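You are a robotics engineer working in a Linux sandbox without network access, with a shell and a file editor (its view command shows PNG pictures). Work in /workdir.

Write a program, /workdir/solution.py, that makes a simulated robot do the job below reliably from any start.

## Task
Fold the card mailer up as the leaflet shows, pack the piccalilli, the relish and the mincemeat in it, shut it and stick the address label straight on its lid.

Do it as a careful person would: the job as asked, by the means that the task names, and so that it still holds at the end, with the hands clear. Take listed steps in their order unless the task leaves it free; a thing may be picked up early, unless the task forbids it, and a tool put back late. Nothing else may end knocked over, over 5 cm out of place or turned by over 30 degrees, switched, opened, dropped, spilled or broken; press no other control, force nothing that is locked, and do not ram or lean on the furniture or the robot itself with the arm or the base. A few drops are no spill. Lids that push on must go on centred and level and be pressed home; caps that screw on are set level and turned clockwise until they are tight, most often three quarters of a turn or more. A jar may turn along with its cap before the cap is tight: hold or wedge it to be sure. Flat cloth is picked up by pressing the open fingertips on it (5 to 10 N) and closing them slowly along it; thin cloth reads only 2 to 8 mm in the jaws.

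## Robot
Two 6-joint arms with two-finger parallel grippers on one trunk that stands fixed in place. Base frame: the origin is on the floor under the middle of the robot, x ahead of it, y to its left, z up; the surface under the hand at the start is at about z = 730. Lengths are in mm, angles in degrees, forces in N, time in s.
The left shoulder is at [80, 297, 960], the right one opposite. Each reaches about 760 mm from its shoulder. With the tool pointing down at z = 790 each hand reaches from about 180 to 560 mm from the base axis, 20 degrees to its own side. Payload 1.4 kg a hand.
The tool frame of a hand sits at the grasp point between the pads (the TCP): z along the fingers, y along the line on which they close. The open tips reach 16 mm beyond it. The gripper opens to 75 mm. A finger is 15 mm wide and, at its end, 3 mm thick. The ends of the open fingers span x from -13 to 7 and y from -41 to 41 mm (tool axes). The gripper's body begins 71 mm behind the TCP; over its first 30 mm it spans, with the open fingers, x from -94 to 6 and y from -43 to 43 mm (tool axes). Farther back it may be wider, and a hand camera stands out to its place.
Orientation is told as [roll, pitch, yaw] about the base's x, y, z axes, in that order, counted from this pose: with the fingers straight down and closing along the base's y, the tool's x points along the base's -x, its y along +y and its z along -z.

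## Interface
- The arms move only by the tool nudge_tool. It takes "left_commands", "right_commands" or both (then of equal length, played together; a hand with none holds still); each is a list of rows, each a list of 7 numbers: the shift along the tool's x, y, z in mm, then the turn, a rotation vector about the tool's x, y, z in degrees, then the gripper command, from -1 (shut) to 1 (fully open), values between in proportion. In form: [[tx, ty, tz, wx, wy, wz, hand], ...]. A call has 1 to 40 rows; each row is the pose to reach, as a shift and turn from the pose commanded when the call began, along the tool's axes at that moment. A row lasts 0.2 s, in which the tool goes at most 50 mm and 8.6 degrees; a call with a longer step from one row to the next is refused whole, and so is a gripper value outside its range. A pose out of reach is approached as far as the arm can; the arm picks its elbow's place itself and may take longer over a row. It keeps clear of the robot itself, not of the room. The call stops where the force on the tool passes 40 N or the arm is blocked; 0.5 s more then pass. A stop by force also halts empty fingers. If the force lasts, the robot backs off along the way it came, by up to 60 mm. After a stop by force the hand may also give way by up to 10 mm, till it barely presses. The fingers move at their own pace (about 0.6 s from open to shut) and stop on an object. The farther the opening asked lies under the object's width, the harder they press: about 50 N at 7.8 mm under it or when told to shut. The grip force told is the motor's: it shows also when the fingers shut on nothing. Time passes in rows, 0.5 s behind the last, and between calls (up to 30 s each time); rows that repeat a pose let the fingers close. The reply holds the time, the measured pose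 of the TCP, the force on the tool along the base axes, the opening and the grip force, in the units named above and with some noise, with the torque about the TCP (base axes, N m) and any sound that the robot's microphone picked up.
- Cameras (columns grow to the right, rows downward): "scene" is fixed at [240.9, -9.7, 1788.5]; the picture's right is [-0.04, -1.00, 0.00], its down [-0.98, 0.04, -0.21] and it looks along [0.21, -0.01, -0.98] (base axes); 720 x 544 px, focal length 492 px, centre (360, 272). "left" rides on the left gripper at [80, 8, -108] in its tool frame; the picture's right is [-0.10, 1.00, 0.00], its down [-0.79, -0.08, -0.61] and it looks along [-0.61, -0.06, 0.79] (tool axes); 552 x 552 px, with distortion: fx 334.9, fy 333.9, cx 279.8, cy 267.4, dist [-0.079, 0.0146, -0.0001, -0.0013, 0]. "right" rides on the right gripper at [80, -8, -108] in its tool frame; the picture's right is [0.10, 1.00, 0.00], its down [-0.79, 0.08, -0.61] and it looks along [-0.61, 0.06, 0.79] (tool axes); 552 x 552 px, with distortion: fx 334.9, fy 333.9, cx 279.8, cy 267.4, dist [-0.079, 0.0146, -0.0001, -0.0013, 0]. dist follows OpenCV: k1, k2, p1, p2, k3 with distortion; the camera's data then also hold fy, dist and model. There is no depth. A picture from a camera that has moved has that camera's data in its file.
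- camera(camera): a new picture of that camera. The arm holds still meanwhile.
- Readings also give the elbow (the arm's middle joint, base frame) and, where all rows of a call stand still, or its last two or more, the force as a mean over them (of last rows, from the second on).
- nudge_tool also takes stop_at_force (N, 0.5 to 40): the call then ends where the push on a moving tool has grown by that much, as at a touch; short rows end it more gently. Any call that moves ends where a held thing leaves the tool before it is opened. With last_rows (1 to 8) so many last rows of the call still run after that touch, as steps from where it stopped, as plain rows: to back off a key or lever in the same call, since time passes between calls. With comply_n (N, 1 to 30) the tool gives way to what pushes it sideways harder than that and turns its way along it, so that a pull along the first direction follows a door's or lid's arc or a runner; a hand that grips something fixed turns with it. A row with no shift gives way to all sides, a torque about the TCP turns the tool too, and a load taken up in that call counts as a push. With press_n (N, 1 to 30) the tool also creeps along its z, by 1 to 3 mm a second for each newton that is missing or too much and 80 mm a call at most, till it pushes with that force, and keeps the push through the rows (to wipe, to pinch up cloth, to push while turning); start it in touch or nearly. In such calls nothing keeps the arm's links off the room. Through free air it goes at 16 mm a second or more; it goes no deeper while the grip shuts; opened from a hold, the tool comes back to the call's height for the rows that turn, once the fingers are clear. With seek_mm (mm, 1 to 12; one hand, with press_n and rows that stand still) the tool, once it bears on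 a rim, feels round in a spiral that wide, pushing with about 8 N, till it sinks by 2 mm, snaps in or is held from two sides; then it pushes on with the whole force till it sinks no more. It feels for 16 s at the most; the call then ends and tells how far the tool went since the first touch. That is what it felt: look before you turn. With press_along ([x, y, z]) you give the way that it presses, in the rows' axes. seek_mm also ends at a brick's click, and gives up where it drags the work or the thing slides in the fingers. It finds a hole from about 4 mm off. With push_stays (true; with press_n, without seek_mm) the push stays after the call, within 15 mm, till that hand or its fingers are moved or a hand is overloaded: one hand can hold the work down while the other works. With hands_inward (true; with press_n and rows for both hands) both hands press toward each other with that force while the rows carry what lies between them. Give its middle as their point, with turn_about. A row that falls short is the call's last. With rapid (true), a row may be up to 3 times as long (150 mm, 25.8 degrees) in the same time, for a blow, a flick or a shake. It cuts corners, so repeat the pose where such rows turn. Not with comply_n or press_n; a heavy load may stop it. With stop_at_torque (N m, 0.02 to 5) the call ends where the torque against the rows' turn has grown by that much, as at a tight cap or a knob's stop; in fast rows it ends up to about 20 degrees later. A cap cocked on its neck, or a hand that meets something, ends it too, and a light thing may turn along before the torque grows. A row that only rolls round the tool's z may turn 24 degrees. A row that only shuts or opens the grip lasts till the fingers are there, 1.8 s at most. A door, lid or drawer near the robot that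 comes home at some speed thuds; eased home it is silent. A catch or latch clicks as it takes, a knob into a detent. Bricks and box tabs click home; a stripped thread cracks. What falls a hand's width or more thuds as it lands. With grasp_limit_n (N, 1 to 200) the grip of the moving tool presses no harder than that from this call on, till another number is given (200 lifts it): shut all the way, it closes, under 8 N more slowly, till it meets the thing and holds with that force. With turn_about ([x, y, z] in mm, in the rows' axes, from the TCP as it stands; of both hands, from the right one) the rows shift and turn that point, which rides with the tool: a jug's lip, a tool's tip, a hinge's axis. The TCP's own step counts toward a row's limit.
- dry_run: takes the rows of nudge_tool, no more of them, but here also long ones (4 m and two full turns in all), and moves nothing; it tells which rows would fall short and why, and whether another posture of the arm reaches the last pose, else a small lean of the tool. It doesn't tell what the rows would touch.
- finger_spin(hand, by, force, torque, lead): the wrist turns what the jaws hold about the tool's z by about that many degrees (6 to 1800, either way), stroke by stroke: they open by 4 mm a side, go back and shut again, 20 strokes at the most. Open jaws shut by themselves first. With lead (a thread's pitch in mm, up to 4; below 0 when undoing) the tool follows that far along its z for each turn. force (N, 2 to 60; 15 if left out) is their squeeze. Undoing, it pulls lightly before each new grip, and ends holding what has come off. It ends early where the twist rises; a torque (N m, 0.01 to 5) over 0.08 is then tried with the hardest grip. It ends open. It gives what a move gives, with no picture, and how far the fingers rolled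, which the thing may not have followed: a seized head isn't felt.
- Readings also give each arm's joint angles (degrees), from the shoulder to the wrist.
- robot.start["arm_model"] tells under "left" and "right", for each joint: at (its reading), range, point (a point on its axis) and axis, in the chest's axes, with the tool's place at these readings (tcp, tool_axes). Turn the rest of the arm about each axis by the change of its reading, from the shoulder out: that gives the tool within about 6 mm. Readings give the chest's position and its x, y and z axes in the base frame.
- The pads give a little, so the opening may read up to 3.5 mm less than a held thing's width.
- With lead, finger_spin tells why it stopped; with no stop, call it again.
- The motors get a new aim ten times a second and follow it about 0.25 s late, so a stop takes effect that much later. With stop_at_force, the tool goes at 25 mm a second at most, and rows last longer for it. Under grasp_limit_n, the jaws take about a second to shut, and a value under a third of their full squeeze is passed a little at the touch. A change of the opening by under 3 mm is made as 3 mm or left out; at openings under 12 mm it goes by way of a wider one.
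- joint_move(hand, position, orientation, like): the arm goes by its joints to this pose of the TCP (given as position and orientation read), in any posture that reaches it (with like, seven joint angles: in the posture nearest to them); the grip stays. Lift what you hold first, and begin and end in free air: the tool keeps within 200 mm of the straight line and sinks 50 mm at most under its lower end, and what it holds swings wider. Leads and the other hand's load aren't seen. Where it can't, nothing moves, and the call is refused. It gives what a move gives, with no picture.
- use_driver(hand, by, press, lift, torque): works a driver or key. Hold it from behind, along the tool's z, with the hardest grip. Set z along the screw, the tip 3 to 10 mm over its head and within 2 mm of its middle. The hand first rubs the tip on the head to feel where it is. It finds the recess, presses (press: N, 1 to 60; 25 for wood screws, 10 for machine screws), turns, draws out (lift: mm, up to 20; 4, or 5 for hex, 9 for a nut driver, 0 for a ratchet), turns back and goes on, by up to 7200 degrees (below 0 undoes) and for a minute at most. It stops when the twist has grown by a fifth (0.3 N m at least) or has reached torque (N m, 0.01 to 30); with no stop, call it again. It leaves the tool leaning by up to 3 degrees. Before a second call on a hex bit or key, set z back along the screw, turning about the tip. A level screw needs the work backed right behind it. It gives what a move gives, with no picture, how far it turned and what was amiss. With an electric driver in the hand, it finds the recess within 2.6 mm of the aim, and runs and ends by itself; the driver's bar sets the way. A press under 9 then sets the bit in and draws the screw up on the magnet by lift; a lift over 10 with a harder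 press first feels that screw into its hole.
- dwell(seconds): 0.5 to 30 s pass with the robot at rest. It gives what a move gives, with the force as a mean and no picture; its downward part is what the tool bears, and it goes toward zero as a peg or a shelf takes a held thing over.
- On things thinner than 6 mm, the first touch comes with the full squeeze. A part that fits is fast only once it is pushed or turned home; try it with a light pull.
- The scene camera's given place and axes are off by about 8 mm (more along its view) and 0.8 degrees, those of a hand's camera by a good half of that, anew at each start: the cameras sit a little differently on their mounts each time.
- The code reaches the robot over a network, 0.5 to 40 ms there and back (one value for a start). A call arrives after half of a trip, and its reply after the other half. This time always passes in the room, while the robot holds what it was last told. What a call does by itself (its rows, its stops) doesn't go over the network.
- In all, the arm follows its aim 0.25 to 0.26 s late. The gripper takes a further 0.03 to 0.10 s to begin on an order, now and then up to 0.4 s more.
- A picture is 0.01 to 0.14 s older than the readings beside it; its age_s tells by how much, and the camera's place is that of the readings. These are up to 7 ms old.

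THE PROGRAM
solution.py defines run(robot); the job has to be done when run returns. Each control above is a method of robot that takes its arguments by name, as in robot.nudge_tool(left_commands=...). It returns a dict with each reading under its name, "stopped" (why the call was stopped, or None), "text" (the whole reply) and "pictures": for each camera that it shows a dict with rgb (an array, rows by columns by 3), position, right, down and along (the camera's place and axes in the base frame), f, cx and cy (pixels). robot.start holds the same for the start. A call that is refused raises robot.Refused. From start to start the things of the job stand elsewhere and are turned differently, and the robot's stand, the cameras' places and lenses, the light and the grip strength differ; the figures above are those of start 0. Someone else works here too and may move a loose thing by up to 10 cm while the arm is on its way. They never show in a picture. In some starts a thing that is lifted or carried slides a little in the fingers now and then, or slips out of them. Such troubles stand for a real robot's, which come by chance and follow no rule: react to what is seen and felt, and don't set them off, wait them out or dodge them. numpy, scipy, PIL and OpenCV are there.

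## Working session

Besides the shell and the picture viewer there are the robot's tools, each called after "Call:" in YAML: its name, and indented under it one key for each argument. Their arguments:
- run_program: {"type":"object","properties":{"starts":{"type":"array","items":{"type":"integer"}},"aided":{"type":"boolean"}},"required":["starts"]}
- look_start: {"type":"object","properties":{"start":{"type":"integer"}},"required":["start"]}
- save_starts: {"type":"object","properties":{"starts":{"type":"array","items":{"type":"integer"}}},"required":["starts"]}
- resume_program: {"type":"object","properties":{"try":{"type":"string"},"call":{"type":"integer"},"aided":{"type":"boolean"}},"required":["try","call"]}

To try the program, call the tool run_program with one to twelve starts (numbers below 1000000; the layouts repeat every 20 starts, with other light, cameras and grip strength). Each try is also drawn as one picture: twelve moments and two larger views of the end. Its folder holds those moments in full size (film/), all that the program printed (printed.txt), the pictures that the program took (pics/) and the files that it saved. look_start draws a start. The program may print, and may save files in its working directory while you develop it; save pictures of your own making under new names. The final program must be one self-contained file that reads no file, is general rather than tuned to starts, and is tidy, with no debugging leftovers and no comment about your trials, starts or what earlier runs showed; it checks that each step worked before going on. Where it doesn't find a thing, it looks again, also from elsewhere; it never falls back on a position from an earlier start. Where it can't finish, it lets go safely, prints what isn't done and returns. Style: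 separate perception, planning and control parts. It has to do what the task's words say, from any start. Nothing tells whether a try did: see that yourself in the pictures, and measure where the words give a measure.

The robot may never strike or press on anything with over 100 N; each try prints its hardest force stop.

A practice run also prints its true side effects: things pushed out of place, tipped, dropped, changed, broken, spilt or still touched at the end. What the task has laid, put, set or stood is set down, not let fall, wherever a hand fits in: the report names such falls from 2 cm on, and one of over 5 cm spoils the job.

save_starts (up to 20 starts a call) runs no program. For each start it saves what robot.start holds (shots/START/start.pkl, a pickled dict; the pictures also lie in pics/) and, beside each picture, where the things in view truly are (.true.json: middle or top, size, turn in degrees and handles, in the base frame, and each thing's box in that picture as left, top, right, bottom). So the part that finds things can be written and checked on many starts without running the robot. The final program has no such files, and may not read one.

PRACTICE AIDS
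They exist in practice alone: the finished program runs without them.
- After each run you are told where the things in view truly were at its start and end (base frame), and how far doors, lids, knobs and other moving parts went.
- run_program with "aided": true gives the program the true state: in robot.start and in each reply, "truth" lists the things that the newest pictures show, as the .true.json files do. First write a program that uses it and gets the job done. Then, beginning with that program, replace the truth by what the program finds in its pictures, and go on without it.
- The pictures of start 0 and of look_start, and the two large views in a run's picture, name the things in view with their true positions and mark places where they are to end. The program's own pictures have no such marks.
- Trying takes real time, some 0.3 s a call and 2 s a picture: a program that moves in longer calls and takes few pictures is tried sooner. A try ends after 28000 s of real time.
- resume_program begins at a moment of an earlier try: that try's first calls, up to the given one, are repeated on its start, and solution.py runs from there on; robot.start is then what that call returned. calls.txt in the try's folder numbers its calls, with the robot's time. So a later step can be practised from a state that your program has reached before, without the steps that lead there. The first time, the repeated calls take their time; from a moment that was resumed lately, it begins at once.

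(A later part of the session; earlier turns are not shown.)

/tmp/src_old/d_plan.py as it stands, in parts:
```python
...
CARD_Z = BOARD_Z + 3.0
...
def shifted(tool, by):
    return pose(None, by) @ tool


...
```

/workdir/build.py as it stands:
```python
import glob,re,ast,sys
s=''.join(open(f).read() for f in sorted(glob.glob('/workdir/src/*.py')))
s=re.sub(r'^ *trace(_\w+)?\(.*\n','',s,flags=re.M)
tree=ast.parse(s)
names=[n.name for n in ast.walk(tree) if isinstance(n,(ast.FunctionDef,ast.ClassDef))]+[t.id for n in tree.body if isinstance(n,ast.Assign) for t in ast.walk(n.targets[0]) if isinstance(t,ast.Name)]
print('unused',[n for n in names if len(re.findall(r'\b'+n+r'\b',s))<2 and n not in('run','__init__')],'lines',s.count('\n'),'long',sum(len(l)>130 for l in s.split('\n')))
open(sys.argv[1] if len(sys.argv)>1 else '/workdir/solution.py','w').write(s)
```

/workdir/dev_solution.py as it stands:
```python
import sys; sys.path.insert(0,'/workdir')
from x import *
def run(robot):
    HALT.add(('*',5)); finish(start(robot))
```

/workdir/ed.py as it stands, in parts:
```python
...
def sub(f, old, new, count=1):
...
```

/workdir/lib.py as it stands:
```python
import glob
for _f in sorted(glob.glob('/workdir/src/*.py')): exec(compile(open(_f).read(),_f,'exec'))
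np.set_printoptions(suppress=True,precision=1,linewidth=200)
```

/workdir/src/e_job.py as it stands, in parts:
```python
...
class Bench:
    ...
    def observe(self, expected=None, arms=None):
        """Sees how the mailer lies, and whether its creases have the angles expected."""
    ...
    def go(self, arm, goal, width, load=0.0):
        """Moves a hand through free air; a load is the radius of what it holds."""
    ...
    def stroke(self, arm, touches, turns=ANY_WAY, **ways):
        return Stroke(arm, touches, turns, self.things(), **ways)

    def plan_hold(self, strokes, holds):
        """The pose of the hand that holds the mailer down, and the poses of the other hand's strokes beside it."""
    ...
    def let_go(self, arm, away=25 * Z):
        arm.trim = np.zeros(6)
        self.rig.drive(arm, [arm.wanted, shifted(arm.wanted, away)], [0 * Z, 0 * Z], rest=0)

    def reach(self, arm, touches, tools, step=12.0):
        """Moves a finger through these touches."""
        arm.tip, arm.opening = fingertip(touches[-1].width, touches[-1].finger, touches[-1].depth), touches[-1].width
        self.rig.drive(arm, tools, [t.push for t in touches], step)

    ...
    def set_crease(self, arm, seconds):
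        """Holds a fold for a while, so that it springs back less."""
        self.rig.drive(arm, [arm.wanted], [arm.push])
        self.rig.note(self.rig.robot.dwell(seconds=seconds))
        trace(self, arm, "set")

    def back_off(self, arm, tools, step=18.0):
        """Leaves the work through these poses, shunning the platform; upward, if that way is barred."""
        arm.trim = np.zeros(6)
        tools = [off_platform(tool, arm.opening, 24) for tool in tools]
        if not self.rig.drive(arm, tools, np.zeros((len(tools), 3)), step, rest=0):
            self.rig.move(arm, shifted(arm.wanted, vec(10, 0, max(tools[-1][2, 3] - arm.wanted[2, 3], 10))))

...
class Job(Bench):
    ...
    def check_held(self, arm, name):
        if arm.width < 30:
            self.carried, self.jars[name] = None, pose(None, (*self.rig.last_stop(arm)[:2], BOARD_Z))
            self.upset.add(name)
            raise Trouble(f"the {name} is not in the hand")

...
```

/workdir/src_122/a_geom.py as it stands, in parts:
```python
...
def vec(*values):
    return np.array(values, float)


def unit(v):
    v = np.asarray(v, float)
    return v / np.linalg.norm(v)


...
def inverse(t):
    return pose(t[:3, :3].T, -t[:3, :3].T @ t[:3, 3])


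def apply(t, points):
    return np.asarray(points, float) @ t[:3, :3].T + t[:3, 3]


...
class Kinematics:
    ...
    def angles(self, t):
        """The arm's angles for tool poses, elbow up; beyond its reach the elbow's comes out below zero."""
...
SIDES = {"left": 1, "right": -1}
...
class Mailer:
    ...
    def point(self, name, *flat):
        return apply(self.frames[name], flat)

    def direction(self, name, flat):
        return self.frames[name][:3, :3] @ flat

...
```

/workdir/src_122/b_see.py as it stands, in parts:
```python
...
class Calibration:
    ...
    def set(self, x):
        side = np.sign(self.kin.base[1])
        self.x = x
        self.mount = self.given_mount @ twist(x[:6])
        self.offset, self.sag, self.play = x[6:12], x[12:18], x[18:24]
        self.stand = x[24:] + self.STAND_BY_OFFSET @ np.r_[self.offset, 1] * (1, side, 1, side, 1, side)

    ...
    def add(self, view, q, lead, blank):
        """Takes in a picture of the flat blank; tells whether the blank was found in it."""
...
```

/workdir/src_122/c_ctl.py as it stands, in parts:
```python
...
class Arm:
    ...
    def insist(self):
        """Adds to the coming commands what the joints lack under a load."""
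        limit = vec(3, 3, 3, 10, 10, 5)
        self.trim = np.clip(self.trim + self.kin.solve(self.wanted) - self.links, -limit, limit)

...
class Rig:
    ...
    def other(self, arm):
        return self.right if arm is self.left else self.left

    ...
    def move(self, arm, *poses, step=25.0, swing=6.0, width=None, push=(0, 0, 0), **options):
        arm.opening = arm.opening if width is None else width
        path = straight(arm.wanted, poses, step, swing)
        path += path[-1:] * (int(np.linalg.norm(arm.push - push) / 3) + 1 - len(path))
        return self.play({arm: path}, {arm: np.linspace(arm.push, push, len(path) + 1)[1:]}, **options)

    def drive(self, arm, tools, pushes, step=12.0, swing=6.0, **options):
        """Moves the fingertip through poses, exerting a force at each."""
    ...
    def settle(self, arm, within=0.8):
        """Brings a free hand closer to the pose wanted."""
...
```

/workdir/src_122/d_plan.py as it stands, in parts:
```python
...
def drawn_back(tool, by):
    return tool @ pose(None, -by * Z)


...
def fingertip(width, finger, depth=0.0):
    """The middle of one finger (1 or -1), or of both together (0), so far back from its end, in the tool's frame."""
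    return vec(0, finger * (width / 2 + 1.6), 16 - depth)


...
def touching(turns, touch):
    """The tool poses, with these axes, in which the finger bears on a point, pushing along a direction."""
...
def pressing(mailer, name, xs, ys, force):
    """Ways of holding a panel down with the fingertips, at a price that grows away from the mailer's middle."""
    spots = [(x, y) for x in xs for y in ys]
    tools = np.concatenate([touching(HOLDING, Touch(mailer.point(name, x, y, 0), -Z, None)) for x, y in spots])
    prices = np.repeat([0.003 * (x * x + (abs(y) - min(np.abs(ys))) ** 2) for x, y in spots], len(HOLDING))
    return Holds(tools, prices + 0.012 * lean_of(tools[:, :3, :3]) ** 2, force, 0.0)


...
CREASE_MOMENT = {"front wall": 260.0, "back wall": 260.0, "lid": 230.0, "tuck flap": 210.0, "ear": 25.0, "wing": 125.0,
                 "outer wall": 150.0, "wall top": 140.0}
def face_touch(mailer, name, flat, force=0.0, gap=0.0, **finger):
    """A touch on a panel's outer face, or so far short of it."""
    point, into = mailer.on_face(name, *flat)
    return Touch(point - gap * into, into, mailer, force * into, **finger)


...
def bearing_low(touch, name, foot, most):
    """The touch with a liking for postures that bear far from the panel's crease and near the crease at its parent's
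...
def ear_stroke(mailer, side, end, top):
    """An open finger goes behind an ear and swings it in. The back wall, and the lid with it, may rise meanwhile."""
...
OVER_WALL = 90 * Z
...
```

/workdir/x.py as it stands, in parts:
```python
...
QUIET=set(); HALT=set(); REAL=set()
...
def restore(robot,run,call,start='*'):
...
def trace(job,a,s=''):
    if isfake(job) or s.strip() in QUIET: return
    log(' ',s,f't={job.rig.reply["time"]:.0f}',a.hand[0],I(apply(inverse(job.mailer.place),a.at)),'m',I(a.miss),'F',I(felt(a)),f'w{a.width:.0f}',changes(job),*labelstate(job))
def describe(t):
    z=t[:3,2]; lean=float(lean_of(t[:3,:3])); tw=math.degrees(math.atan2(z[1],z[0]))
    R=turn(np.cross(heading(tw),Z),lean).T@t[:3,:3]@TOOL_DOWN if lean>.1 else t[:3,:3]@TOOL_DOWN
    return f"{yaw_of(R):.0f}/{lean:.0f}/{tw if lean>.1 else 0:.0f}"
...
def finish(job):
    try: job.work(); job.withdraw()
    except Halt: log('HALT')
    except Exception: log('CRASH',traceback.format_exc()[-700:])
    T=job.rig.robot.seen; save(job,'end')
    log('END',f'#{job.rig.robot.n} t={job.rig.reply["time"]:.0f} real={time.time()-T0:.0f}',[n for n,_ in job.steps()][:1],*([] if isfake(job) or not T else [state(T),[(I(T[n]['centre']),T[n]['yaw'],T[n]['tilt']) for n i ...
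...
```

```bash
cd /workdir && cat ed.py; cat > t2.py <<'EOF'
from ed import sub
sub('d',('def ear_stroke','def rolled'),'''def ear_stroke(mailer, side, end):
    """An open finger goes behind an ear and swings it in. A flat back ear takes the back wall and the lid up with it,
    into the hand's way, so it is first swung only as far as the hand can go beside the lid's wing."""
    name, s, e = f"{side} {end} ear", SIDES[side], 1 if end == "back" else -1
    rest, touches = mailer.angles[name], []
    halfway = end == "back" and rest < 22
    top = 100 if halfway else 155 if end == "back" else 150
    for angle in np.linspace(rest, top, int((top - rest) / 26) + 2):
        bent = mailer.bent({name: angle, end + " wall": np.interp(angle, (50, 150), (78, 62))})
        spot = (e * np.interp(angle, (0, 90), (69, 66)), s * 117)
        touch = face_touch(bent, name, spot, CREASE_MOMENT["ear"] / 30 * (angle - rest) / 110, width=44.0, finger=-s * e)
        risen = [mailer.bent({name: 180, "back wall": wall}) for wall in (86, 96) if halfway and angle > 20]
        touches.append(bearing_low(touch._replace(other_shapes=risen), name, 51.5, 1.15))
    first = touches[0]
    overhang = (first.mailer.point(name, e * 98, s * 112, 0) - mailer.point(name, e * 98, s * 112, 0)) @ first.into
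    back = unit(first.into * (1, 1, 0)) * (9 + max(overhang, 0))
    return [first._replace(point=first.point - back, mailer=mailer)] + touches


''')
sub('e','ear_stroke(mailer, side, end, 155 if end == "back" else 150)','ear_stroke(mailer, side, end)')
EOF
python t2.py; cat > t.py <<'EOF'
from x import *
for run,call,st,side in ((123,215,'416','right'),(123,260,'416','left')):
    job=restore(None,run,call,st); arm=job.rig.arms[side]; holder=job.rig.other(arm)
    for bw,ear in ((68,-14),(70,48),(78,48),(83,48),(78,30),(75,60)):
        m=job.mailer.bent({'back wall':bw,side+' back ear':ear,side+' front ear':90})
        t=ear_stroke(m,side,'back')
        holds = pressing(m, "base", (-20, 0, 20), holder.side * vec(0, 25, 50), 16)
        print(side,bw,ear,end=''); QUIET.add('plan')
        try: hold,paths=job.plan_hold([job.stroke(arm,t)],holds)
        except Trouble as e: print(e); continue
        print('     ',*[f"{u.mailer.angles[side+' back ear']:.0f}:{describe(p)}(z{apply(inverse(m.place)@p,fingertip(44,-u.finger))[2]:.0f})" for u,p in zip(t,paths[0])])
EOF
OMP_NUM_THREADS=1 python t.py
```

```text
import re
def sub(f, old, new, count=1):
    p='/workdir/'+(f if f.endswith('.py') else {'a':'src/a_geom.py','b':'src/b_see.py','b2':'src/b_see2.py','b3':'src/b_see3.py','c':'src/c_ctl.py','d':'src/d_plan.py','e':'src/e_job.py'}[f]); s=open(p).read()
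    if isinstance(old,tuple):
        i=s.index(old[0]); j=s.index(old[1],i+1) if old[1] else len(s); assert s.count(old[0])==1,old[0]
        s=s[:i]+new+s[j:]
    else:
        assert s.count(old)==count,(s.count(old),old); s=s.replace(old,new)
    open(p,'w').write(s)
right 68 -14   plan l 22
      -14:-100/45/120(z34) -14:-100/45/120(z34) 9:-100/45/120(z37) 32:-80/32/100(z16) 54:-80/32/80(z9) 77:-80/32/80(z12) 100:-80/45/100(z22)
right 70 48   plan l 16
      48:-60/22/80(z6) 48:-60/22/80(z6) 69:-60/22/80(z8) 91:-60/22/80(z10) 112:-60/22/80(z12) 134:-60/22/80(z11) 155:-80/22/80(z13)
right 78 48   plan l 16
      48:-60/22/80(z6) 48:-60/22/80(z6) 69:-60/22/80(z8) 91:-60/22/80(z10) 112:-60/22/80(z12) 134:-60/22/80(z11) 155:-80/22/80(z13)
right 83 48   plan l 16
      48:-60/32/80(z1) 48:-60/22/80(z6) 69:-60/22/80(z8) 91:-60/22/80(z10) 112:-60/22/80(z12) 134:-60/22/80(z11) 155:-80/22/80(z13)
right 78 30   plan l 18
      30:-60/32/100(z8) 30:-60/32/100(z8) 55:-60/22/80(z7) 80:-60/22/80(z9) 105:-60/22/80(z12) 130:-60/22/80(z11) 155:-80/22/80(z13)
right 75 60   plan l 15
      60:-80/22/80(z12) 60:-80/22/80(z12) 84:-80/22/80(z15) 108:-80/22/100(z23) 131:-80/22/100(z23) 155:-80/22/80(z13)
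left 68 -14   plan r 23
      -14:100/45/-120(z35) -14:100/45/-120(z35) 9:100/45/-120(z37) 32:80/32/-100(z16) 54:80/32/-80(z9) 77:80/45/-100(z20) 100:80/45/-100(z22)
left 70 48   plan r 17
      48:60/22/-80(z6) 48:60/22/-80(z6) 69:60/22/-80(z8) 91:60/22/-80(z10) 112:80/22/-80(z17) 134:80/22/-80(z16) 155:80/32/-80(z10)
left 78 48   plan r 17
      48:60/22/-80(z6) 48:60/22/-80(z6) 69:60/22/-80(z8) 91:60/22/-80(z10) 112:80/22/-80(z17) 134:80/22/-80(z16) 155:80/32/-80(z10)
left 83 48   plan r 19
      48:80/32/-80(z9) 48:80/32/-80(z9) 69:80/22/-80(z14) 91:80/22/-80(z16) 112:80/22/-80(z17) 134:80/32/-80(z14) 155:80/32/-80(z10)
left 78 30   plan r 19
      30:60/32/-100(z8) 30:60/32/-100(z8) 55:60/22/-80(z7) 80:60/22/-60(z5) 105:60/22/-60(z8) 130:60/32/-60(z0) 155:80/32/-80(z10)
left 75 60   plan r 16
      60:60/22/-80(z7) 60:60/22/-80(z7) 84:60/22/-60(z6) 108:60/22/-60(z8) 131:60/32/-60(z0) 155:80/32/-80(z10)
```

```bash
cd /workdir && cat > t2.py <<'EOF'
from ed import sub
sub('d','''        return np.where((ratio < most) & (depth.max(1) < 9), 12 * (ratio / most) ** 4 + 0.1 * depth.max(1) ** 2, np.inf)
''','''        idle = touching(turns, touch)[:, 2] @ (*fingertip(touch.width, -touch.finger), 1) - CARD_Z
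        price = 12 * (ratio / most) ** 4 + 0.1 * depth.max(1) ** 2 + 0.06 * np.maximum(12 - idle, 0) ** 2
        return np.where((ratio < most) & (depth.max(1) < 9), price, np.inf)
''')
sub('d','''    foot, so that the parent does not give way instead."""''','''    foot, so that the parent does not give way instead, and that keep the other finger off the floor."""')
sub('e','''"back": 83 if self.tries[f"fold the {side} ears"] < 4 else 60}''','''"back": 83 if self.tries[f"fold the {side} ears"] < 5 else 60}''')
sub('e','''            self.mailer = self.mailer.bent({f"{side} {end} ear": 88})
        self.let_go(holder)
        self.observe({f"{side} {end} ear": 85 for end in ends})
''','''            ear = f"{side} {end} ear"
            self.mailer = self.mailer.bent({ear: 0.56 * touches[-1].mailer.angles[ear]})
        self.let_go(holder)
        self.observe()
''')
sub('e',('        beside = shifted(place, mailer.direction','        rig.settle(arm)\n        self.check_held(arm, name)\n        rig.creep'),'''        ahead = shifted(place, OVER_WALL + mailer.direction("base", X) * (CLEAR_OF_WINGS - slot[0]))
        way = [shifted(ahead, mailer.direction("base", Y) * (arm.side * 140 - slot[1])), ahead, shifted(place, OVER_WALL)]
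        if abs(apply(inverse(mailer.place), arm.at)[1]) > 200:
            self.go(arm, shifted(way[0], 24 * Z - OVER_WALL), 42, 33)
            self.check_held(arm, name)
            rig.move(arm, *way)
        else:
            self.go(arm, way[-1], 42, 33)
''')
sub('e','''            self.back_off(arm, [shifted(place, OVER_WALL)])
            self.observe(arms=[rig.other(arm)])
            self.upset |= set(mailer.contents)
''','''            self.upset |= set(mailer.contents)
            self.back_off(arm, way[::-1])
''')
sub('d','OVER_WALL = 90 * Z\n','OVER_WALL = 90 * Z\nCLEAR_OF_WINGS = -22\n')
EOF
python t2.py;OMP_NUM_THREADS=1 python t.py; cat lib.py; grep -n "^def packing_place" -A8 src/d_plan.py
```

```text
right 68 -14   plan l 22
      -14:-100/45/120(z34) -14:-100/45/120(z34) 9:-100/45/120(z37) 32:-80/32/100(z16) 54:-80/32/80(z9) 77:-80/32/80(z12) 100:-80/45/100(z22)
right 70 48   plan l 16
      48:-60/22/80(z6) 48:-60/22/80(z6) 69:-60/22/80(z8) 91:-60/22/80(z10) 112:-60/22/80(z12) 134:-60/22/80(z11) 155:-80/22/80(z13)
right 78 48   plan l 16
      48:-60/22/80(z6) 48:-60/22/80(z6) 69:-60/22/80(z8) 91:-60/22/80(z10) 112:-60/22/80(z12) 134:-60/22/80(z11) 155:-80/22/80(z13)
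right 83 48   plan l 16
      48:-60/32/80(z1) 48:-60/22/80(z6) 69:-60/22/80(z8) 91:-60/22/80(z10) 112:-60/22/80(z12) 134:-60/22/80(z11) 155:-80/22/80(z13)
right 78 30   plan l 18
      30:-60/32/100(z8) 30:-60/32/100(z8) 55:-60/22/80(z7) 80:-60/22/80(z9) 105:-60/22/80(z12) 130:-60/22/80(z11) 155:-80/22/80(z13)
right 75 60   plan l 15
      60:-80/22/80(z12) 60:-80/22/80(z12) 84:-80/22/80(z15) 108:-80/22/100(z23) 131:-80/22/100(z23) 155:-80/22/80(z13)
left 68 -14   plan r 23
      -14:100/45/-120(z35) -14:100/45/-120(z35) 9:100/45/-120(z37) 32:80/32/-100(z16) 54:80/32/-80(z9) 77:80/45/-100(z20) 100:80/45/-100(z22)
left 70 48   plan r 17
      48:60/22/-80(z6) 48:60/22/-80(z6) 69:60/22/-80(z8) 91:60/22/-80(z10) 112:80/22/-80(z17) 134:80/22/-80(z16) 155:80/32/-80(z10)
left 78 48   plan r 17
      48:60/22/-80(z6) 48:60/22/-80(z6) 69:60/22/-80(z8) 91:60/22/-80(z10) 112:80/22/-80(z17) 134:80/22/-80(z16) 155:80/32/-80(z10)
left 83 48   plan r 19
      48:80/32/-80(z9) 48:80/32/-80(z9) 69:80/22/-80(z14) 91:80/22/-80(z16) 112:80/22/-80(z17) 134:80/32/-80(z14) 155:80/32/-80(z10)
left 78 30   plan r 19
      30:60/32/-100(z8) 30:60/32/-100(z8) 55:60/22/-80(z7) 80:60/22/-60(z5) 105:60/22/-60(z8) 130:60/32/-60(z0) 155:80/32/-80(z10)
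left 75 60   plan r 16
      60:60/22/-80(z7) 60:60/22/-80(z7) 84:60/22/-60(z6) 108:60/22/-60(z8) 131:60/32/-60(z0) 155:80/32/-80(z10)
import glob
for _f in sorted(glob.glob('/workdir/src/*.py')): exec(compile(open(_f).read(),_f,'exec'))
np.set_printoptions(suppress=True,precision=1,linewidth=200)
355:def packing_place(board, y=0.0):
356-    return flat_pose(max(370, board.frame[0, 3] - board.half[0] + 58), y, 0, CARD_Z)
357-
358-
359-def clear_of_jars(place, jars, side):
360-    """This place of the mailer, moved away from the jars that would hinder a hand at one side of it."""
361-    spots = [apply(inverse(place), jar[:3, 3]) for jar in jars]
362-    nearest = min([side * y for x, y, _ in spots if abs(x + 20) < 130 and side * y > 0], default=999)
363-    return shifted(place, -side * np.clip(320 - nearest, 0, 120) * Y)  File "/workdir/t2.py", line 8
    sub('e','''"back": 83 if self.tries[f"fold the {side} ears"] < 4 else 60}''','''"back": 83 if self.tries[f"fold the {side} ears"] < 5 else 60}''')
                                                                            ^
SyntaxError: closing parenthesis '}' does not match opening parenthesis '(' on line 7
```

```bash
cd /workdir && sed -i "s/off the floor.\"\"\"')/off the floor.\"\"\"''')/" t2.py && python t2.py && OMP_NUM_THREADS=1 python t.py
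```

```text
right 68 -14   plan l 22
      -14:-100/45/120(z34) -14:-100/45/120(z34) 9:-100/45/120(z37) 32:-80/32/100(z16) 54:-80/32/80(z9) 77:-80/32/80(z12) 100:-80/45/100(z22)
right 70 48   plan l 17
      48:-80/22/100(z17) 48:-80/22/80(z11) 69:-80/22/80(z14) 91:-80/22/100(z22) 112:-80/32/100(z23) 134:-80/32/100(z22) 155:-80/32/80(z10)
right 78 48   plan l 17
      48:-80/22/80(z11) 48:-80/22/80(z11) 69:-80/22/80(z14) 91:-80/22/100(z22) 112:-80/32/100(z23) 134:-80/32/100(z22) 155:-80/32/80(z10)
right 83 48   plan l 17
      48:-80/22/100(z17) 48:-80/22/80(z11) 69:-80/22/80(z14) 91:-80/22/100(z22) 112:-80/22/100(z23) 134:-80/22/100(z23) 155:-80/22/80(z13)
right 78 30   plan l 19
      30:-60/32/120(z16) 30:-60/32/120(z16) 55:-60/32/100(z10) 80:-60/22/80(z9) 105:-60/22/80(z12) 130:-60/22/80(z11) 155:-80/22/80(z13)
right 75 60   plan l 15
      60:-80/22/80(z12) 60:-80/22/80(z12) 84:-80/22/80(z15) 108:-80/22/100(z23) 131:-80/22/100(z23) 155:-80/22/80(z13)
left 68 -14   plan r 23
      -14:100/45/-120(z35) -14:100/45/-120(z35) 9:100/45/-120(z37) 32:80/32/-100(z16) 54:80/32/-80(z9) 77:80/45/-100(z20) 100:80/45/-100(z22)
left 70 48   plan r 18
      48:80/22/-80(z11) 48:80/22/-80(z11) 69:80/22/-80(z14) 91:80/22/-80(z16) 112:80/22/-80(z17) 134:80/22/-80(z16) 155:80/32/-80(z10)
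left 78 48   plan r 18
      48:80/22/-80(z11) 48:80/22/-80(z11) 69:80/22/-80(z14) 91:80/22/-80(z16) 112:80/22/-80(z17) 134:80/22/-80(z16) 155:80/32/-80(z10)
left 83 48   plan r 19
      48:80/22/-100(z17) 48:80/22/-80(z11) 69:80/22/-80(z14) 91:80/22/-80(z16) 112:80/22/-80(z17) 134:80/32/-80(z14) 155:80/32/-80(z10)
left 78 30   plan r 21
      30:60/32/-120(z16) 30:60/32/-120(z16) 55:80/22/-80(z12) 80:80/22/-80(z15) 105:80/22/-80(z17) 130:80/22/-100(z23) 155:80/32/-80(z10)
left 75 60   plan r 17
      60:80/22/-80(z12) 60:80/22/-80(z12) 84:80/22/-80(z15) 108:80/22/-80(z17) 131:80/22/-80(z17) 155:80/32/-80(z10)
```

```bash
cd /workdir && cat > solution.py <<'EOF'
import sys; sys.path.insert(0,'/workdir')
from x import *
def run(robot):
    HALT.update({'right the back wall','fold the right wall','fold the left wall',('*',4)})
    finish(restore(robot,123,215,'416'))
EOF
```

```text
(no output)
```

Call:
resume_program:
  try: "123_start416"
  call: 215
  aided: true

```text
start 416: the program ran to its end; ended at 734 s after 88 calls; force stops 0; side effects: none; picture: runs/126_start416/film.png
truly, at the start (base frame, mm): card mailer middle [285.0, -53.0, 740.0], turned -90.0 degrees; piccalilli middle [245.0, 297.0, 758.0], turned 142.0 degrees; card mailer inside top [289.0, -53.0, 742.0], turned -90.0 degrees; relish middle [209.0, 186.0, 758.0], turned 102.0 degrees; mincemeat middle [515.0, 282.0, 758.0], turned 1.0 degrees; address label middle [399.0, -389.0, 814.0], turned -90.0 degrees; card mailer left inner wall middle [287.0, 123.0, 740.0], turned to -0.0 degrees (shut 90.0, open 0.0); card mailer left wall top middle [286.0, 94.0, 740.0], turned to -0.0 degrees (shut 90.0, open 0.0); card mailer right back ear middle [361.0, -164.0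, 740.0], turned to 0.0 degrees (shut 90.0, open 0.0); card mailer right outer wall middle [285.0, -171.0, 740.0], turned to 0.0 degrees (shut 90.0, open 0.0); card mailer left outer wall middle [286.0, 64.0, 740.0], turned to 0.0 degrees (shut 90.0, open 0.0); card mailer back wall middle [364.0, -54.0, 740.0], turned to -0.0 degrees (shut 90.0, open 0.0); parcel project board middle [352.0, -54.0, 734.0], turned -90.0 degrees; card mailer right wall top middle [284.0, -201.0, 740.0], turned to -0.0 degrees (shut 90.0, open 0.0); card mailer left back ear middle [363.0, 56.0, 740.0], turned to 0.0 degrees (shut 90.0, open 0.0); card mailer right inner wall middle [284.0, -230.0, 740.0], turned to -0.0 degrees (shut 90.0, open 0.0)
truly, at the end (base frame, mm): card mailer middle [351.0, -9.0, 740.0], turned -90.0 degrees; piccalilli middle [245.0, 297.0, 758.0], turned 142.0 degrees; card mailer inside top [355.0, -9.0, 742.0], turned -90.0 degrees; relish middle [340.0, 322.0, 758.0], turned 132.0 degrees; mincemeat middle [515.0, 282.0, 758.0], turned 1.0 degrees; address label middle [399.0, -389.0, 814.0], turned -90.0 degrees; card mailer left lid wing middle [435.0, 89.0, 839.0], turned to -0.0 degrees (shut 90.0, open 0.0); card mailer right lid wing middle [435.0, -108.0, 839.0], turned to -0.0 degrees (shut 90.0, open 0.0); card mailer tuck flap middle [454.0, -9.0, 909.0], turned to 0.8 degrees (shut 90.0, open 0.0); card mailer left front ear middle [310.0, 85.0, 772.0], turned to 72.8 degrees (shut 90.0, open 0.0); card mailer right front ear middle [309.0, -103.0, 772.0], turned to 73.2 degrees (shut 90.0, open 0.0); card mailer left back ear middle [391.0, 78.0, 772.0], turned to 91.1 degrees (shut 90.0, open 0.0); card mailer right back ear middle [391.0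, -95.0, 772.0], turned to 93.0 degrees (shut 90.0, open 0.0); card mailer lid middle [435.0, -9.0, 838.0], turned to 5.4 degrees (shut 90.0, open 0.0); card mailer left wall top middle [352.0, 138.0, 741.0], turned to -0.1 degrees (shut 90.0, open 0.0); card mailer left inner wall middle [352.0, 167.0, 741.0], turned to 0.4 degrees (shut 90.0, open 0.0)
truly, parts that move: card mailer left inner wall turns from 90 (shut) to 0 (open) degrees: -0 at the start, -0 to 0.4 on the way, 0.4 at the end; card mailer left wall top turns from 90 (shut) to 0 (open) degrees: -0 at the start, -0.1 to -0 on the way, -0.1 at the end; card mailer right back ear turns from 90 (shut) to 0 (open) degrees: 0 at the start, -13.7 to 160.8 on the way, 93 at the end; card mailer right outer wall turns from 90 (shut) to 0 (open) degrees: 0 at the start, 0 to 0.1 on the way, 0.1 at the end; card mailer left outer wall turns from 90 (shut) to 0 (open) degrees: 0 at the start, -0.3 to 0.5 on the way, 0.4 at the end; card mailer back wall turns from 90 (shut) to 0 (open) degrees: -0 at the start, -0 to 89.4 on the way, 69.4 at the end; card mailer right wall top turns from 90 (shut) to 0 (open) degrees: -0 at the start, -0 to -0 on the way, -0 at the end; card mailer left back ear turns from 90 (shut) to 0 (open) degrees: 0 at the start, -14.1 to 157.4 on the way, 91.1 at the end
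```

```bash
cd /workdir; cat $(ls -d runs/* | tail -1)/log.txt | cut -c1-150
```

```text
STEP fold the right ears #215 t=512 real=0 cpu=1
   plan l 41 |-120/20/-90 |-60/12/40 -60/22/60 |-100/45/120 -80/45/100
  hold t=526 l -21,29,4 m -1,4,1 F 0,-1,-17 w0 M354,-10,740 y-90 t0 bw=67 fw=65 lbe=-14 lid=5
   s t=538 r -30,-81,23 m 1,-3,-1 F -1,2,-1 w44 fw=71 rbe=-14 rfe=116
   s t=539 r -41,-66,21 m -2,0,-1 F -1,2,-1 w44 fw=68 rfe=153
  set t=543 r -42,-66,21 m -3,0,-1 F -1,1,-1 w44 rfe=155
  off t=545 r -33,-105,68 m 4,2,-1 F -1,-1,2 w44 rfe=89
   s t=557 r 30,-105,17 m 0,-3,-4 F -1,1,1 w44 bw=88 rbe=64
   s t=559 r 45,-96,23 m 17,-8,0 F -2,3,2 w44 bw=89 rbe=62
  set t=563 r 27,-86,31 m -1,2,8 F 0,5,-2 w44 bw=83 rbe=101
  off t=566 r 37,-136,61 m 5,1,1 F -1,-1,0 w44 rbe=56
 SEE #242 M354,-10,740 y-90 t0 bw=83 fw=68 lbe=-14 lid=5 rbe=56 rfe=89 | err -1,1,-1 
STEP fold the right ears #242 t=576 real=94 cpu=8
   plan l 16 |60/20/-30 |-60/32/100 -80/22/80
  hold t=591 l -20,26,2 m 0,1,1 F 1,-1,-18 w0 
   s t=600 r 33,-74,23 m -1,-3,1 F 1,2,-1 w44 bw=72 rbe=126
   s t=602 r 46,-62,18 m 1,0,-1 F 1,1,-1 w44 lid=6 rbe=160
  set t=606 r 46,-62,18 m 1,0,-1 F 1,1,-1 w44 rbe=161
  off t=608 r 31,-104,68 m 5,0,-1 F -1,-1,2 w44 rbe=93 rfe=74
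 SEE #259 M352,-9,740 y-90 t0 bw=72 fw=67 lbe=-14 lid=5 rbe=93 rfe=74 | err -1,1,0 
STEP fold the left ears #259 t=621 real=152 cpu=14
   plan r 37 |60/20/60 |60/12/-40 60/32/-80 |100/45/-120 80/45/-100
  hold t=636 r -23,-24,2 m -3,1,-1 F 0,0,-16 w0 M352,-9,740 fw=67 lid=5
   s t=648 l -33,83,22 m -2,5,-2 F 0,-2,-1 w44 fw=73 lfe=117
   s t=649 l -41,66,19 m -1,0,-2 F -1,-1,1 w44 fw=70 lfe=157
  set t=654 l -42,64,21 m -2,-1,0 F -1,0,1 w44 fw=69 lfe=158
  off t=656 l -36,104,69 m 1,-3,0 F 0,1,0 w44 lfe=91 lid=6
   s t=667 l 29,104,17 m -1,2,-4 F 0,-1,0 w44 bw=86 lbe=70
   s t=668 l 41,95,24 m 13,6,1 F -1,-3,1 w44 lbe=81
  set t=673 l 28,87,28 m 0,-2,6 F 0,-4,-2 w44 bw=84 lbe=102 lid=5
  off t=675 l 34,136,62 m 3,-2,1 F -1,1,1 w44 bw=83 lbe=57
 SEE #285 M352,-9,740 y-90 t0 bw=77 fw=69 lbe=57 lfe=91 lid=5 rbe=93 rfe=74 | err 0,0,0 
STEP fold the left ears #285 t=686 real=243 cpu=21
   plan r 17 |-60/20/30 |60/32/-100 80/22/-80
  hold t=701 r -25,-23,0 m -5,2,-1 F 0,-2,-14 w0 bw=78
   s t=713 l 33,74,23 m -2,2,0 F 1,-1,-1 w44 bw=69 lbe=127
   s t=715 l 44,61,17 m 0,-1,-1 F 0,0,0 w44 lbe=157
  set t=719 l 44,61,17 m 0,-1,-1 F 0,0,1 w44 
  off t=721 l 28,103,69 m 4,-1,-1 F -1,1,1 w44 lbe=91 lfe=73
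 SEE #303 M351,-9,740 y-90 t0 bw=70 fw=67 lbe=91 lfe=73 lid=5 rbe=93 rfe=73 | err 0,0,0 
STEP right the back wall #303 t=734 real=308 cpu=26
HALT
END #303 t=734 real=308 ['right the back wall'] M351,-9,740 y-90 t0 bw=69 fw=67 lbe=91 lfe=73 lid=5 rbe=93 rfe=73 [('245,297,758', 142.0, 0), ('340,32
```

```bash
cd /workdir && cat > t2.py <<'EOF'
from ed import sub
sub('e',('    def reach(self','    def set_crease'),'''    def reach(self, arm, touches, tools, step=12.0, swing=6.0):
        """Moves a finger through these touches."""
        arm.tip, arm.opening = fingertip(touches[-1].width, touches[-1].finger, touches[-1].depth), touches[-1].width
        self.rig.drive(arm, tools, [t.push for t in touches], step, swing)

    def sweep(self, arm, touches, tools, step=9.0, swing=6.0):
        """Pushes a panel through these touches, as hard as it takes to keep to the way."""
        for touch, tool in zip(touches, tools):
            self.reach(arm, [touch], [tool], step, swing)
            trace(self, arm, " s")
            if np.linalg.norm(arm.miss) > 2:
                arm.insist()

''')
sub('e',('        for end, touches, tools in zip(ends, strokes, paths):','        self.let_go(holder)\n        self.observe()\n\n    def right_back'),'''        for end, touches, tools in zip(ends, strokes, paths):
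            ear = f"{side} {end} ear"
            self.go(arm, drawn_back(tools[0], 50), 44)
            self.reach(arm, touches[:1], tools[:1])
            self.reach(arm, touches[1:-2], tools[1:-2], 9, 2.5)
            self.sweep(arm, touches[-2:], tools[-2:], 9, 2.5)
            self.set_crease(arm, 3)
            clear = drawn_back(tools[-3], 50) if mailer.angles[ear] < FLAT_EAR else shifted(tools[-3], 50 * Z)
            self.back_off(arm, tools[-2:-4:-1] + [clear])
            trace(self, arm, "off")
            self.mailer = self.mailer.bent({ear: 0.57 * touches[-1].mailer.angles[ear]})
''')
sub('d','rest < 22','rest < FLAT_EAR')
sub('d','def ear_stroke(','FLAT_EAR = 22\n\n\ndef ear_stroke(')
EOF
python t2.py
```

```text
(no output)
```

Call:
resume_program:
  try: "123_start416"
  call: 215
  aided: true

```text
start 416: the program ran to its end; ended at 738 s after 84 calls; force stops 0; side effects: none; picture: runs/127_start416/film.png
truly, at the start (base frame, mm): card mailer middle [285.0, -53.0, 740.0], turned -90.0 degrees; piccalilli middle [245.0, 297.0, 758.0], turned 142.0 degrees; card mailer inside top [289.0, -53.0, 742.0], turned -90.0 degrees; relish middle [209.0, 186.0, 758.0], turned 102.0 degrees; mincemeat middle [515.0, 282.0, 758.0], turned 1.0 degrees; address label middle [399.0, -389.0, 814.0], turned -90.0 degrees; card mailer left inner wall middle [287.0, 123.0, 740.0], turned to -0.0 degrees (shut 90.0, open 0.0); card mailer left wall top middle [286.0, 94.0, 740.0], turned to -0.0 degrees (shut 90.0, open 0.0); card mailer right back ear middle [361.0, -164.0, 740.0], turned to 0.0 degrees (shut 90.0, open 0.0); card mailer right outer wall middle [285.0, -171.0, 740.0], turned to 0.0 degrees (shut 90.0, open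 0.0); card mailer left outer wall middle [286.0, 64.0, 740.0], turned to 0.0 degrees (shut 90.0, open 0.0); card mailer back wall middle [364.0, -54.0, 740.0], turned to -0.0 degrees (shut 90.0, open 0.0); parcel project board middle [352.0, -54.0, 734.0], turned -90.0 degrees; card mailer right wall top middle [284.0, -201.0, 740.0], turned to -0.0 degrees (shut 90.0, open 0.0); card mailer left back ear middle [363.0, 56.0, 740.0], turned to 0.0 degrees (shut 90.0, open 0.0); card mailer right inner wall middle [284.0, -230.0, 740.0], turned to -0.0 degrees (shut 90.0, open 0.0)
truly, at the end (base frame, mm): card mailer middle [351.0, -9.0, 740.0], turned -90.0 degrees; piccalilli middle [245.0, 297.0, 758.0], turned 142.0 degrees; card mailer inside top [355.0, -9.0, 742.0], turned -90.0 degrees; relish middle [340.0, 321.0, 758.0], turned 132.0 degrees; mincemeat middle [515.0, 282.0, 758.0], turned 1.0 degrees; address label middle [399.0, -389.0, 814.0], turned -90.0 degrees; card mailer left lid wing middle [431.0, 90.0, 840.0], turned to -0.0 degrees (shut 90.0, open 0.0); card mailer right lid wing middle [432.0, -107.0, 840.0], turned to -0.0 degrees (shut 90.0, open 0.0); card mailer tuck flap middle [447.0, -8.0, 910.0], turned to 1.0 degrees (shut 90.0, open 0.0); card mailer right front ear middle [311.0, -103.0, 772.0], turned to 72.7 degrees (shut 90.0, open 0.0); card mailer left front ear middle [311.0, 85.0, 772.0], turned to 73.6 degrees (shut 90.0, open 0.0); card mailer right back ear middle [390.0, -96.0, 771.0], turned to 90.4 degrees (shut 90.0, open 0.0); card mailer left back ear middle [390.0, 78.0, 771.0], turned to 92.2 degrees (shut 90.0, open 0.0); card mailer lid middle [431.0, -8.0, 839.0], turned to 5.4 degrees (shut 90.0, open 0.0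); card mailer right wall top middle [352.0, -156.0, 741.0], turned to -0.0 degrees (shut 90.0, open 0.0); card mailer right inner wall middle [352.0, -185.0, 741.0], turned to -0.0 degrees (shut 90.0, open 0.0)
truly, parts that move: card mailer left inner wall turns from 90 (shut) to 0 (open) degrees: -0 at the start, -0 to 0.4 on the way, 0.4 at the end; card mailer left wall top turns from 90 (shut) to 0 (open) degrees: -0 at the start, -0.1 to -0 on the way, -0.1 at the end; card mailer right back ear turns from 90 (shut) to 0 (open) degrees: 0 at the start, -13.7 to 156.2 on the way, 90.4 at the end; card mailer right outer wall turns from 90 (shut) to 0 (open) degrees: 0 at the start, 0 to 0.1 on the way, 0.1 at the end; card mailer left outer wall turns from 90 (shut) to 0 (open) degrees: 0 at the start, -0.3 to 0.3 on the way, 0.2 at the end; card mailer back wall turns from 90 (shut) to 0 (open) degrees: -0 at the start, -0 to 88.4 on the way, 71.4 at the end; card mailer right wall top turns from 90 (shut) to 0 (open) degrees: -0 at the start, -0 to -0 on the way, -0 at the end; card mailer left back ear turns from 90 (shut) to 0 (open) degrees: 0 at the start, -14.1 to 159 on the way, 92.2 at the end
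```

```bash
cd /workdir; cat $(ls -d runs/* | tail -1)/log.txt | cut -c1-150
```

```text
STEP fold the right ears #215 t=512 real=0 cpu=1
   plan l 41 |-120/20/-90 |-60/12/40 -60/22/60 |-100/45/120 -80/45/100
  hold t=524 l -20,26,3 m 0,1,0 F 0,0,-17 w0 M354,-10,740 y-90 t0 bw=67 fw=65 lbe=-14 lid=5
   s t=538 r -29,-80,23 m 2,-3,-1 F -1,2,-1 w44 fw=74 rbe=-14 rfe=118
   s t=539 r -41,-66,21 m -2,0,-1 F -1,1,0 w44 fw=72 rfe=156
  set t=544 r -41,-66,20 m -2,0,-1 F -1,0,0 w44 rfe=157
  off t=545 r -33,-106,68 m 4,1,-1 F -1,-1,2 w44 rfe=91
   s t=559 r 31,-106,16 m 1,-4,-5 F 0,1,1 w44 bw=87 rbe=63
   s t=562 r 36,-93,25 m 8,-5,2 F -1,3,1 w44 bw=88 lid=6 rbe=86
  set t=566 r 29,-90,27 m 1,-1,4 F 0,5,-2 w44 bw=85 lid=5 rbe=96
  off t=568 r 36,-136,61 m 5,2,1 F -1,-1,0 w44 lid=6 rbe=53
 SEE #240 M354,-10,740 y-90 t0 bw=83 fw=72 lbe=-14 lid=5 rbe=53 rfe=91 | err 0,0,-1 
STEP fold the right ears #240 t=579 real=100 cpu=8
   plan l 17 |60/20/-30 |-60/32/100 -80/22/80
  hold t=596 l -17,28,2 m 3,3,1 F 0,-1,-17 w0 bw=83 lid=5
   s t=606 r 34,-74,22 m 0,-2,0 F 0,1,0 w44 bw=72 rbe=126
   s t=608 r 44,-63,18 m -1,-1,0 F 1,1,-1 w44 lid=6 rbe=156
  set t=613 r 44,-63,18 m -1,-1,0 F 1,1,-1 w44 
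  off t=615 r 33,-86,72 m 5,1,-1 F -1,-1,1 w44 rbe=91 rfe=73
 SEE #259 M351,-8,740 y-90 t0 bw=72 fw=68 lbe=-14 lid=5 rbe=90 rfe=73 | err -1,0,0 
STEP fold the left ears #259 t=628 real=157 cpu=13
   plan r 37 |120/20/60 |60/12/-40 60/32/-80 |100/45/-120 80/45/-100
  hold t=641 r -3,-24,1 m -3,1,-2 F 0,0,-16 w0 M351,-8,740 fw=68 lid=5 rbe=90
   s t=655 l -32,78,22 m -1,1,-2 F -1,-1,0 w44 fw=73 lfe=124
   s t=656 l -44,66,19 m -4,1,-2 F -1,-1,0 w44 fw=69 lfe=160
  set t=660 l -43,66,20 m -3,1,-1 F 0,0,0 w44 lfe=159
  off t=662 l -30,116,63 m 2,0,-2 F -1,1,1 w44 lfe=92
   s t=674 l 30,106,16 m 1,4,-4 F 0,-2,0 w44 bw=88 lbe=66
   s t=676 l 32,91,26 m 4,2,3 F 0,-3,0 w44 bw=87 lbe=95
  set t=681 l 29,90,26 m 1,1,3 F 1,-4,-2 w44 bw=85 lbe=98
  off t=683 l 33,135,60 m 2,-3,0 F -1,2,1 w44 lbe=55
 SEE #283 M351,-8,740 y-90 t0 bw=80 fw=69 lbe=55 lfe=92 lid=5 rbe=90 rfe=73 | err 0,0,0 
STEP fold the left ears #283 t=694 real=248 cpu=20
   plan r 17 |-60/20/30 |60/32/-100 80/22/-80
  hold t=707 r -25,-24,-1 m -5,1,-2 F 0,-1,-14 w0 bw=80
   s t=717 l 32,75,23 m -2,3,0 F 1,-2,-1 w44 M352,-8,740 bw=70 lbe=124
   s t=719 l 45,61,17 m 0,-1,-2 F 1,-1,0 w44 bw=71 lbe=159
  set t=724 l 45,61,17 m 0,-1,-2 F 1,0,0 w44 
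  off t=726 l 34,86,74 m 5,-1,1 F -1,0,0 w44 lbe=92 lfe=74
 SEE #299 M351,-9,740 y-90 t0 bw=71 fw=68 lbe=92 lfe=74 lid=5 rbe=90 rfe=73 | err 0,1,0 
STEP right the back wall #299 t=738 real=306 cpu=25
HALT
END #299 t=738 real=306 ['right the back wall'] M351,-9,740 y-90 t0 bw=71 fw=68 lbe=92 lfe=74 lid=5 rbe=90 rfe=73 [('245,297,758', 142.0, 0), ('340,32
```

```bash
cd /workdir && cat > t2.py <<'EOF'
from ed import sub
sub('e','''            clear = drawn_back(tools[-3], 50) if mailer.angles[ear] < FLAT_EAR else shifted(tools[-3], 50 * Z)
            self.back_off(arm, tools[-2:-4:-1] + [clear])
''','''            away = [tools[-3], drawn_back(tools[-3], 50)] if mailer.angles[ear] < FLAT_EAR else [shifted(tools[-2], 50 * Z)]
            self.back_off(arm, [tools[-2]] + away)
''')
EOF
python t2.py; python build.py; cp solution.py v/solution_128.py; cp -r src src_128
```

```text
unused [] lines 3016 long 0
```

```bash
cd /workdir && cp dev_solution.py solution.py
```

```text
(no output)
```

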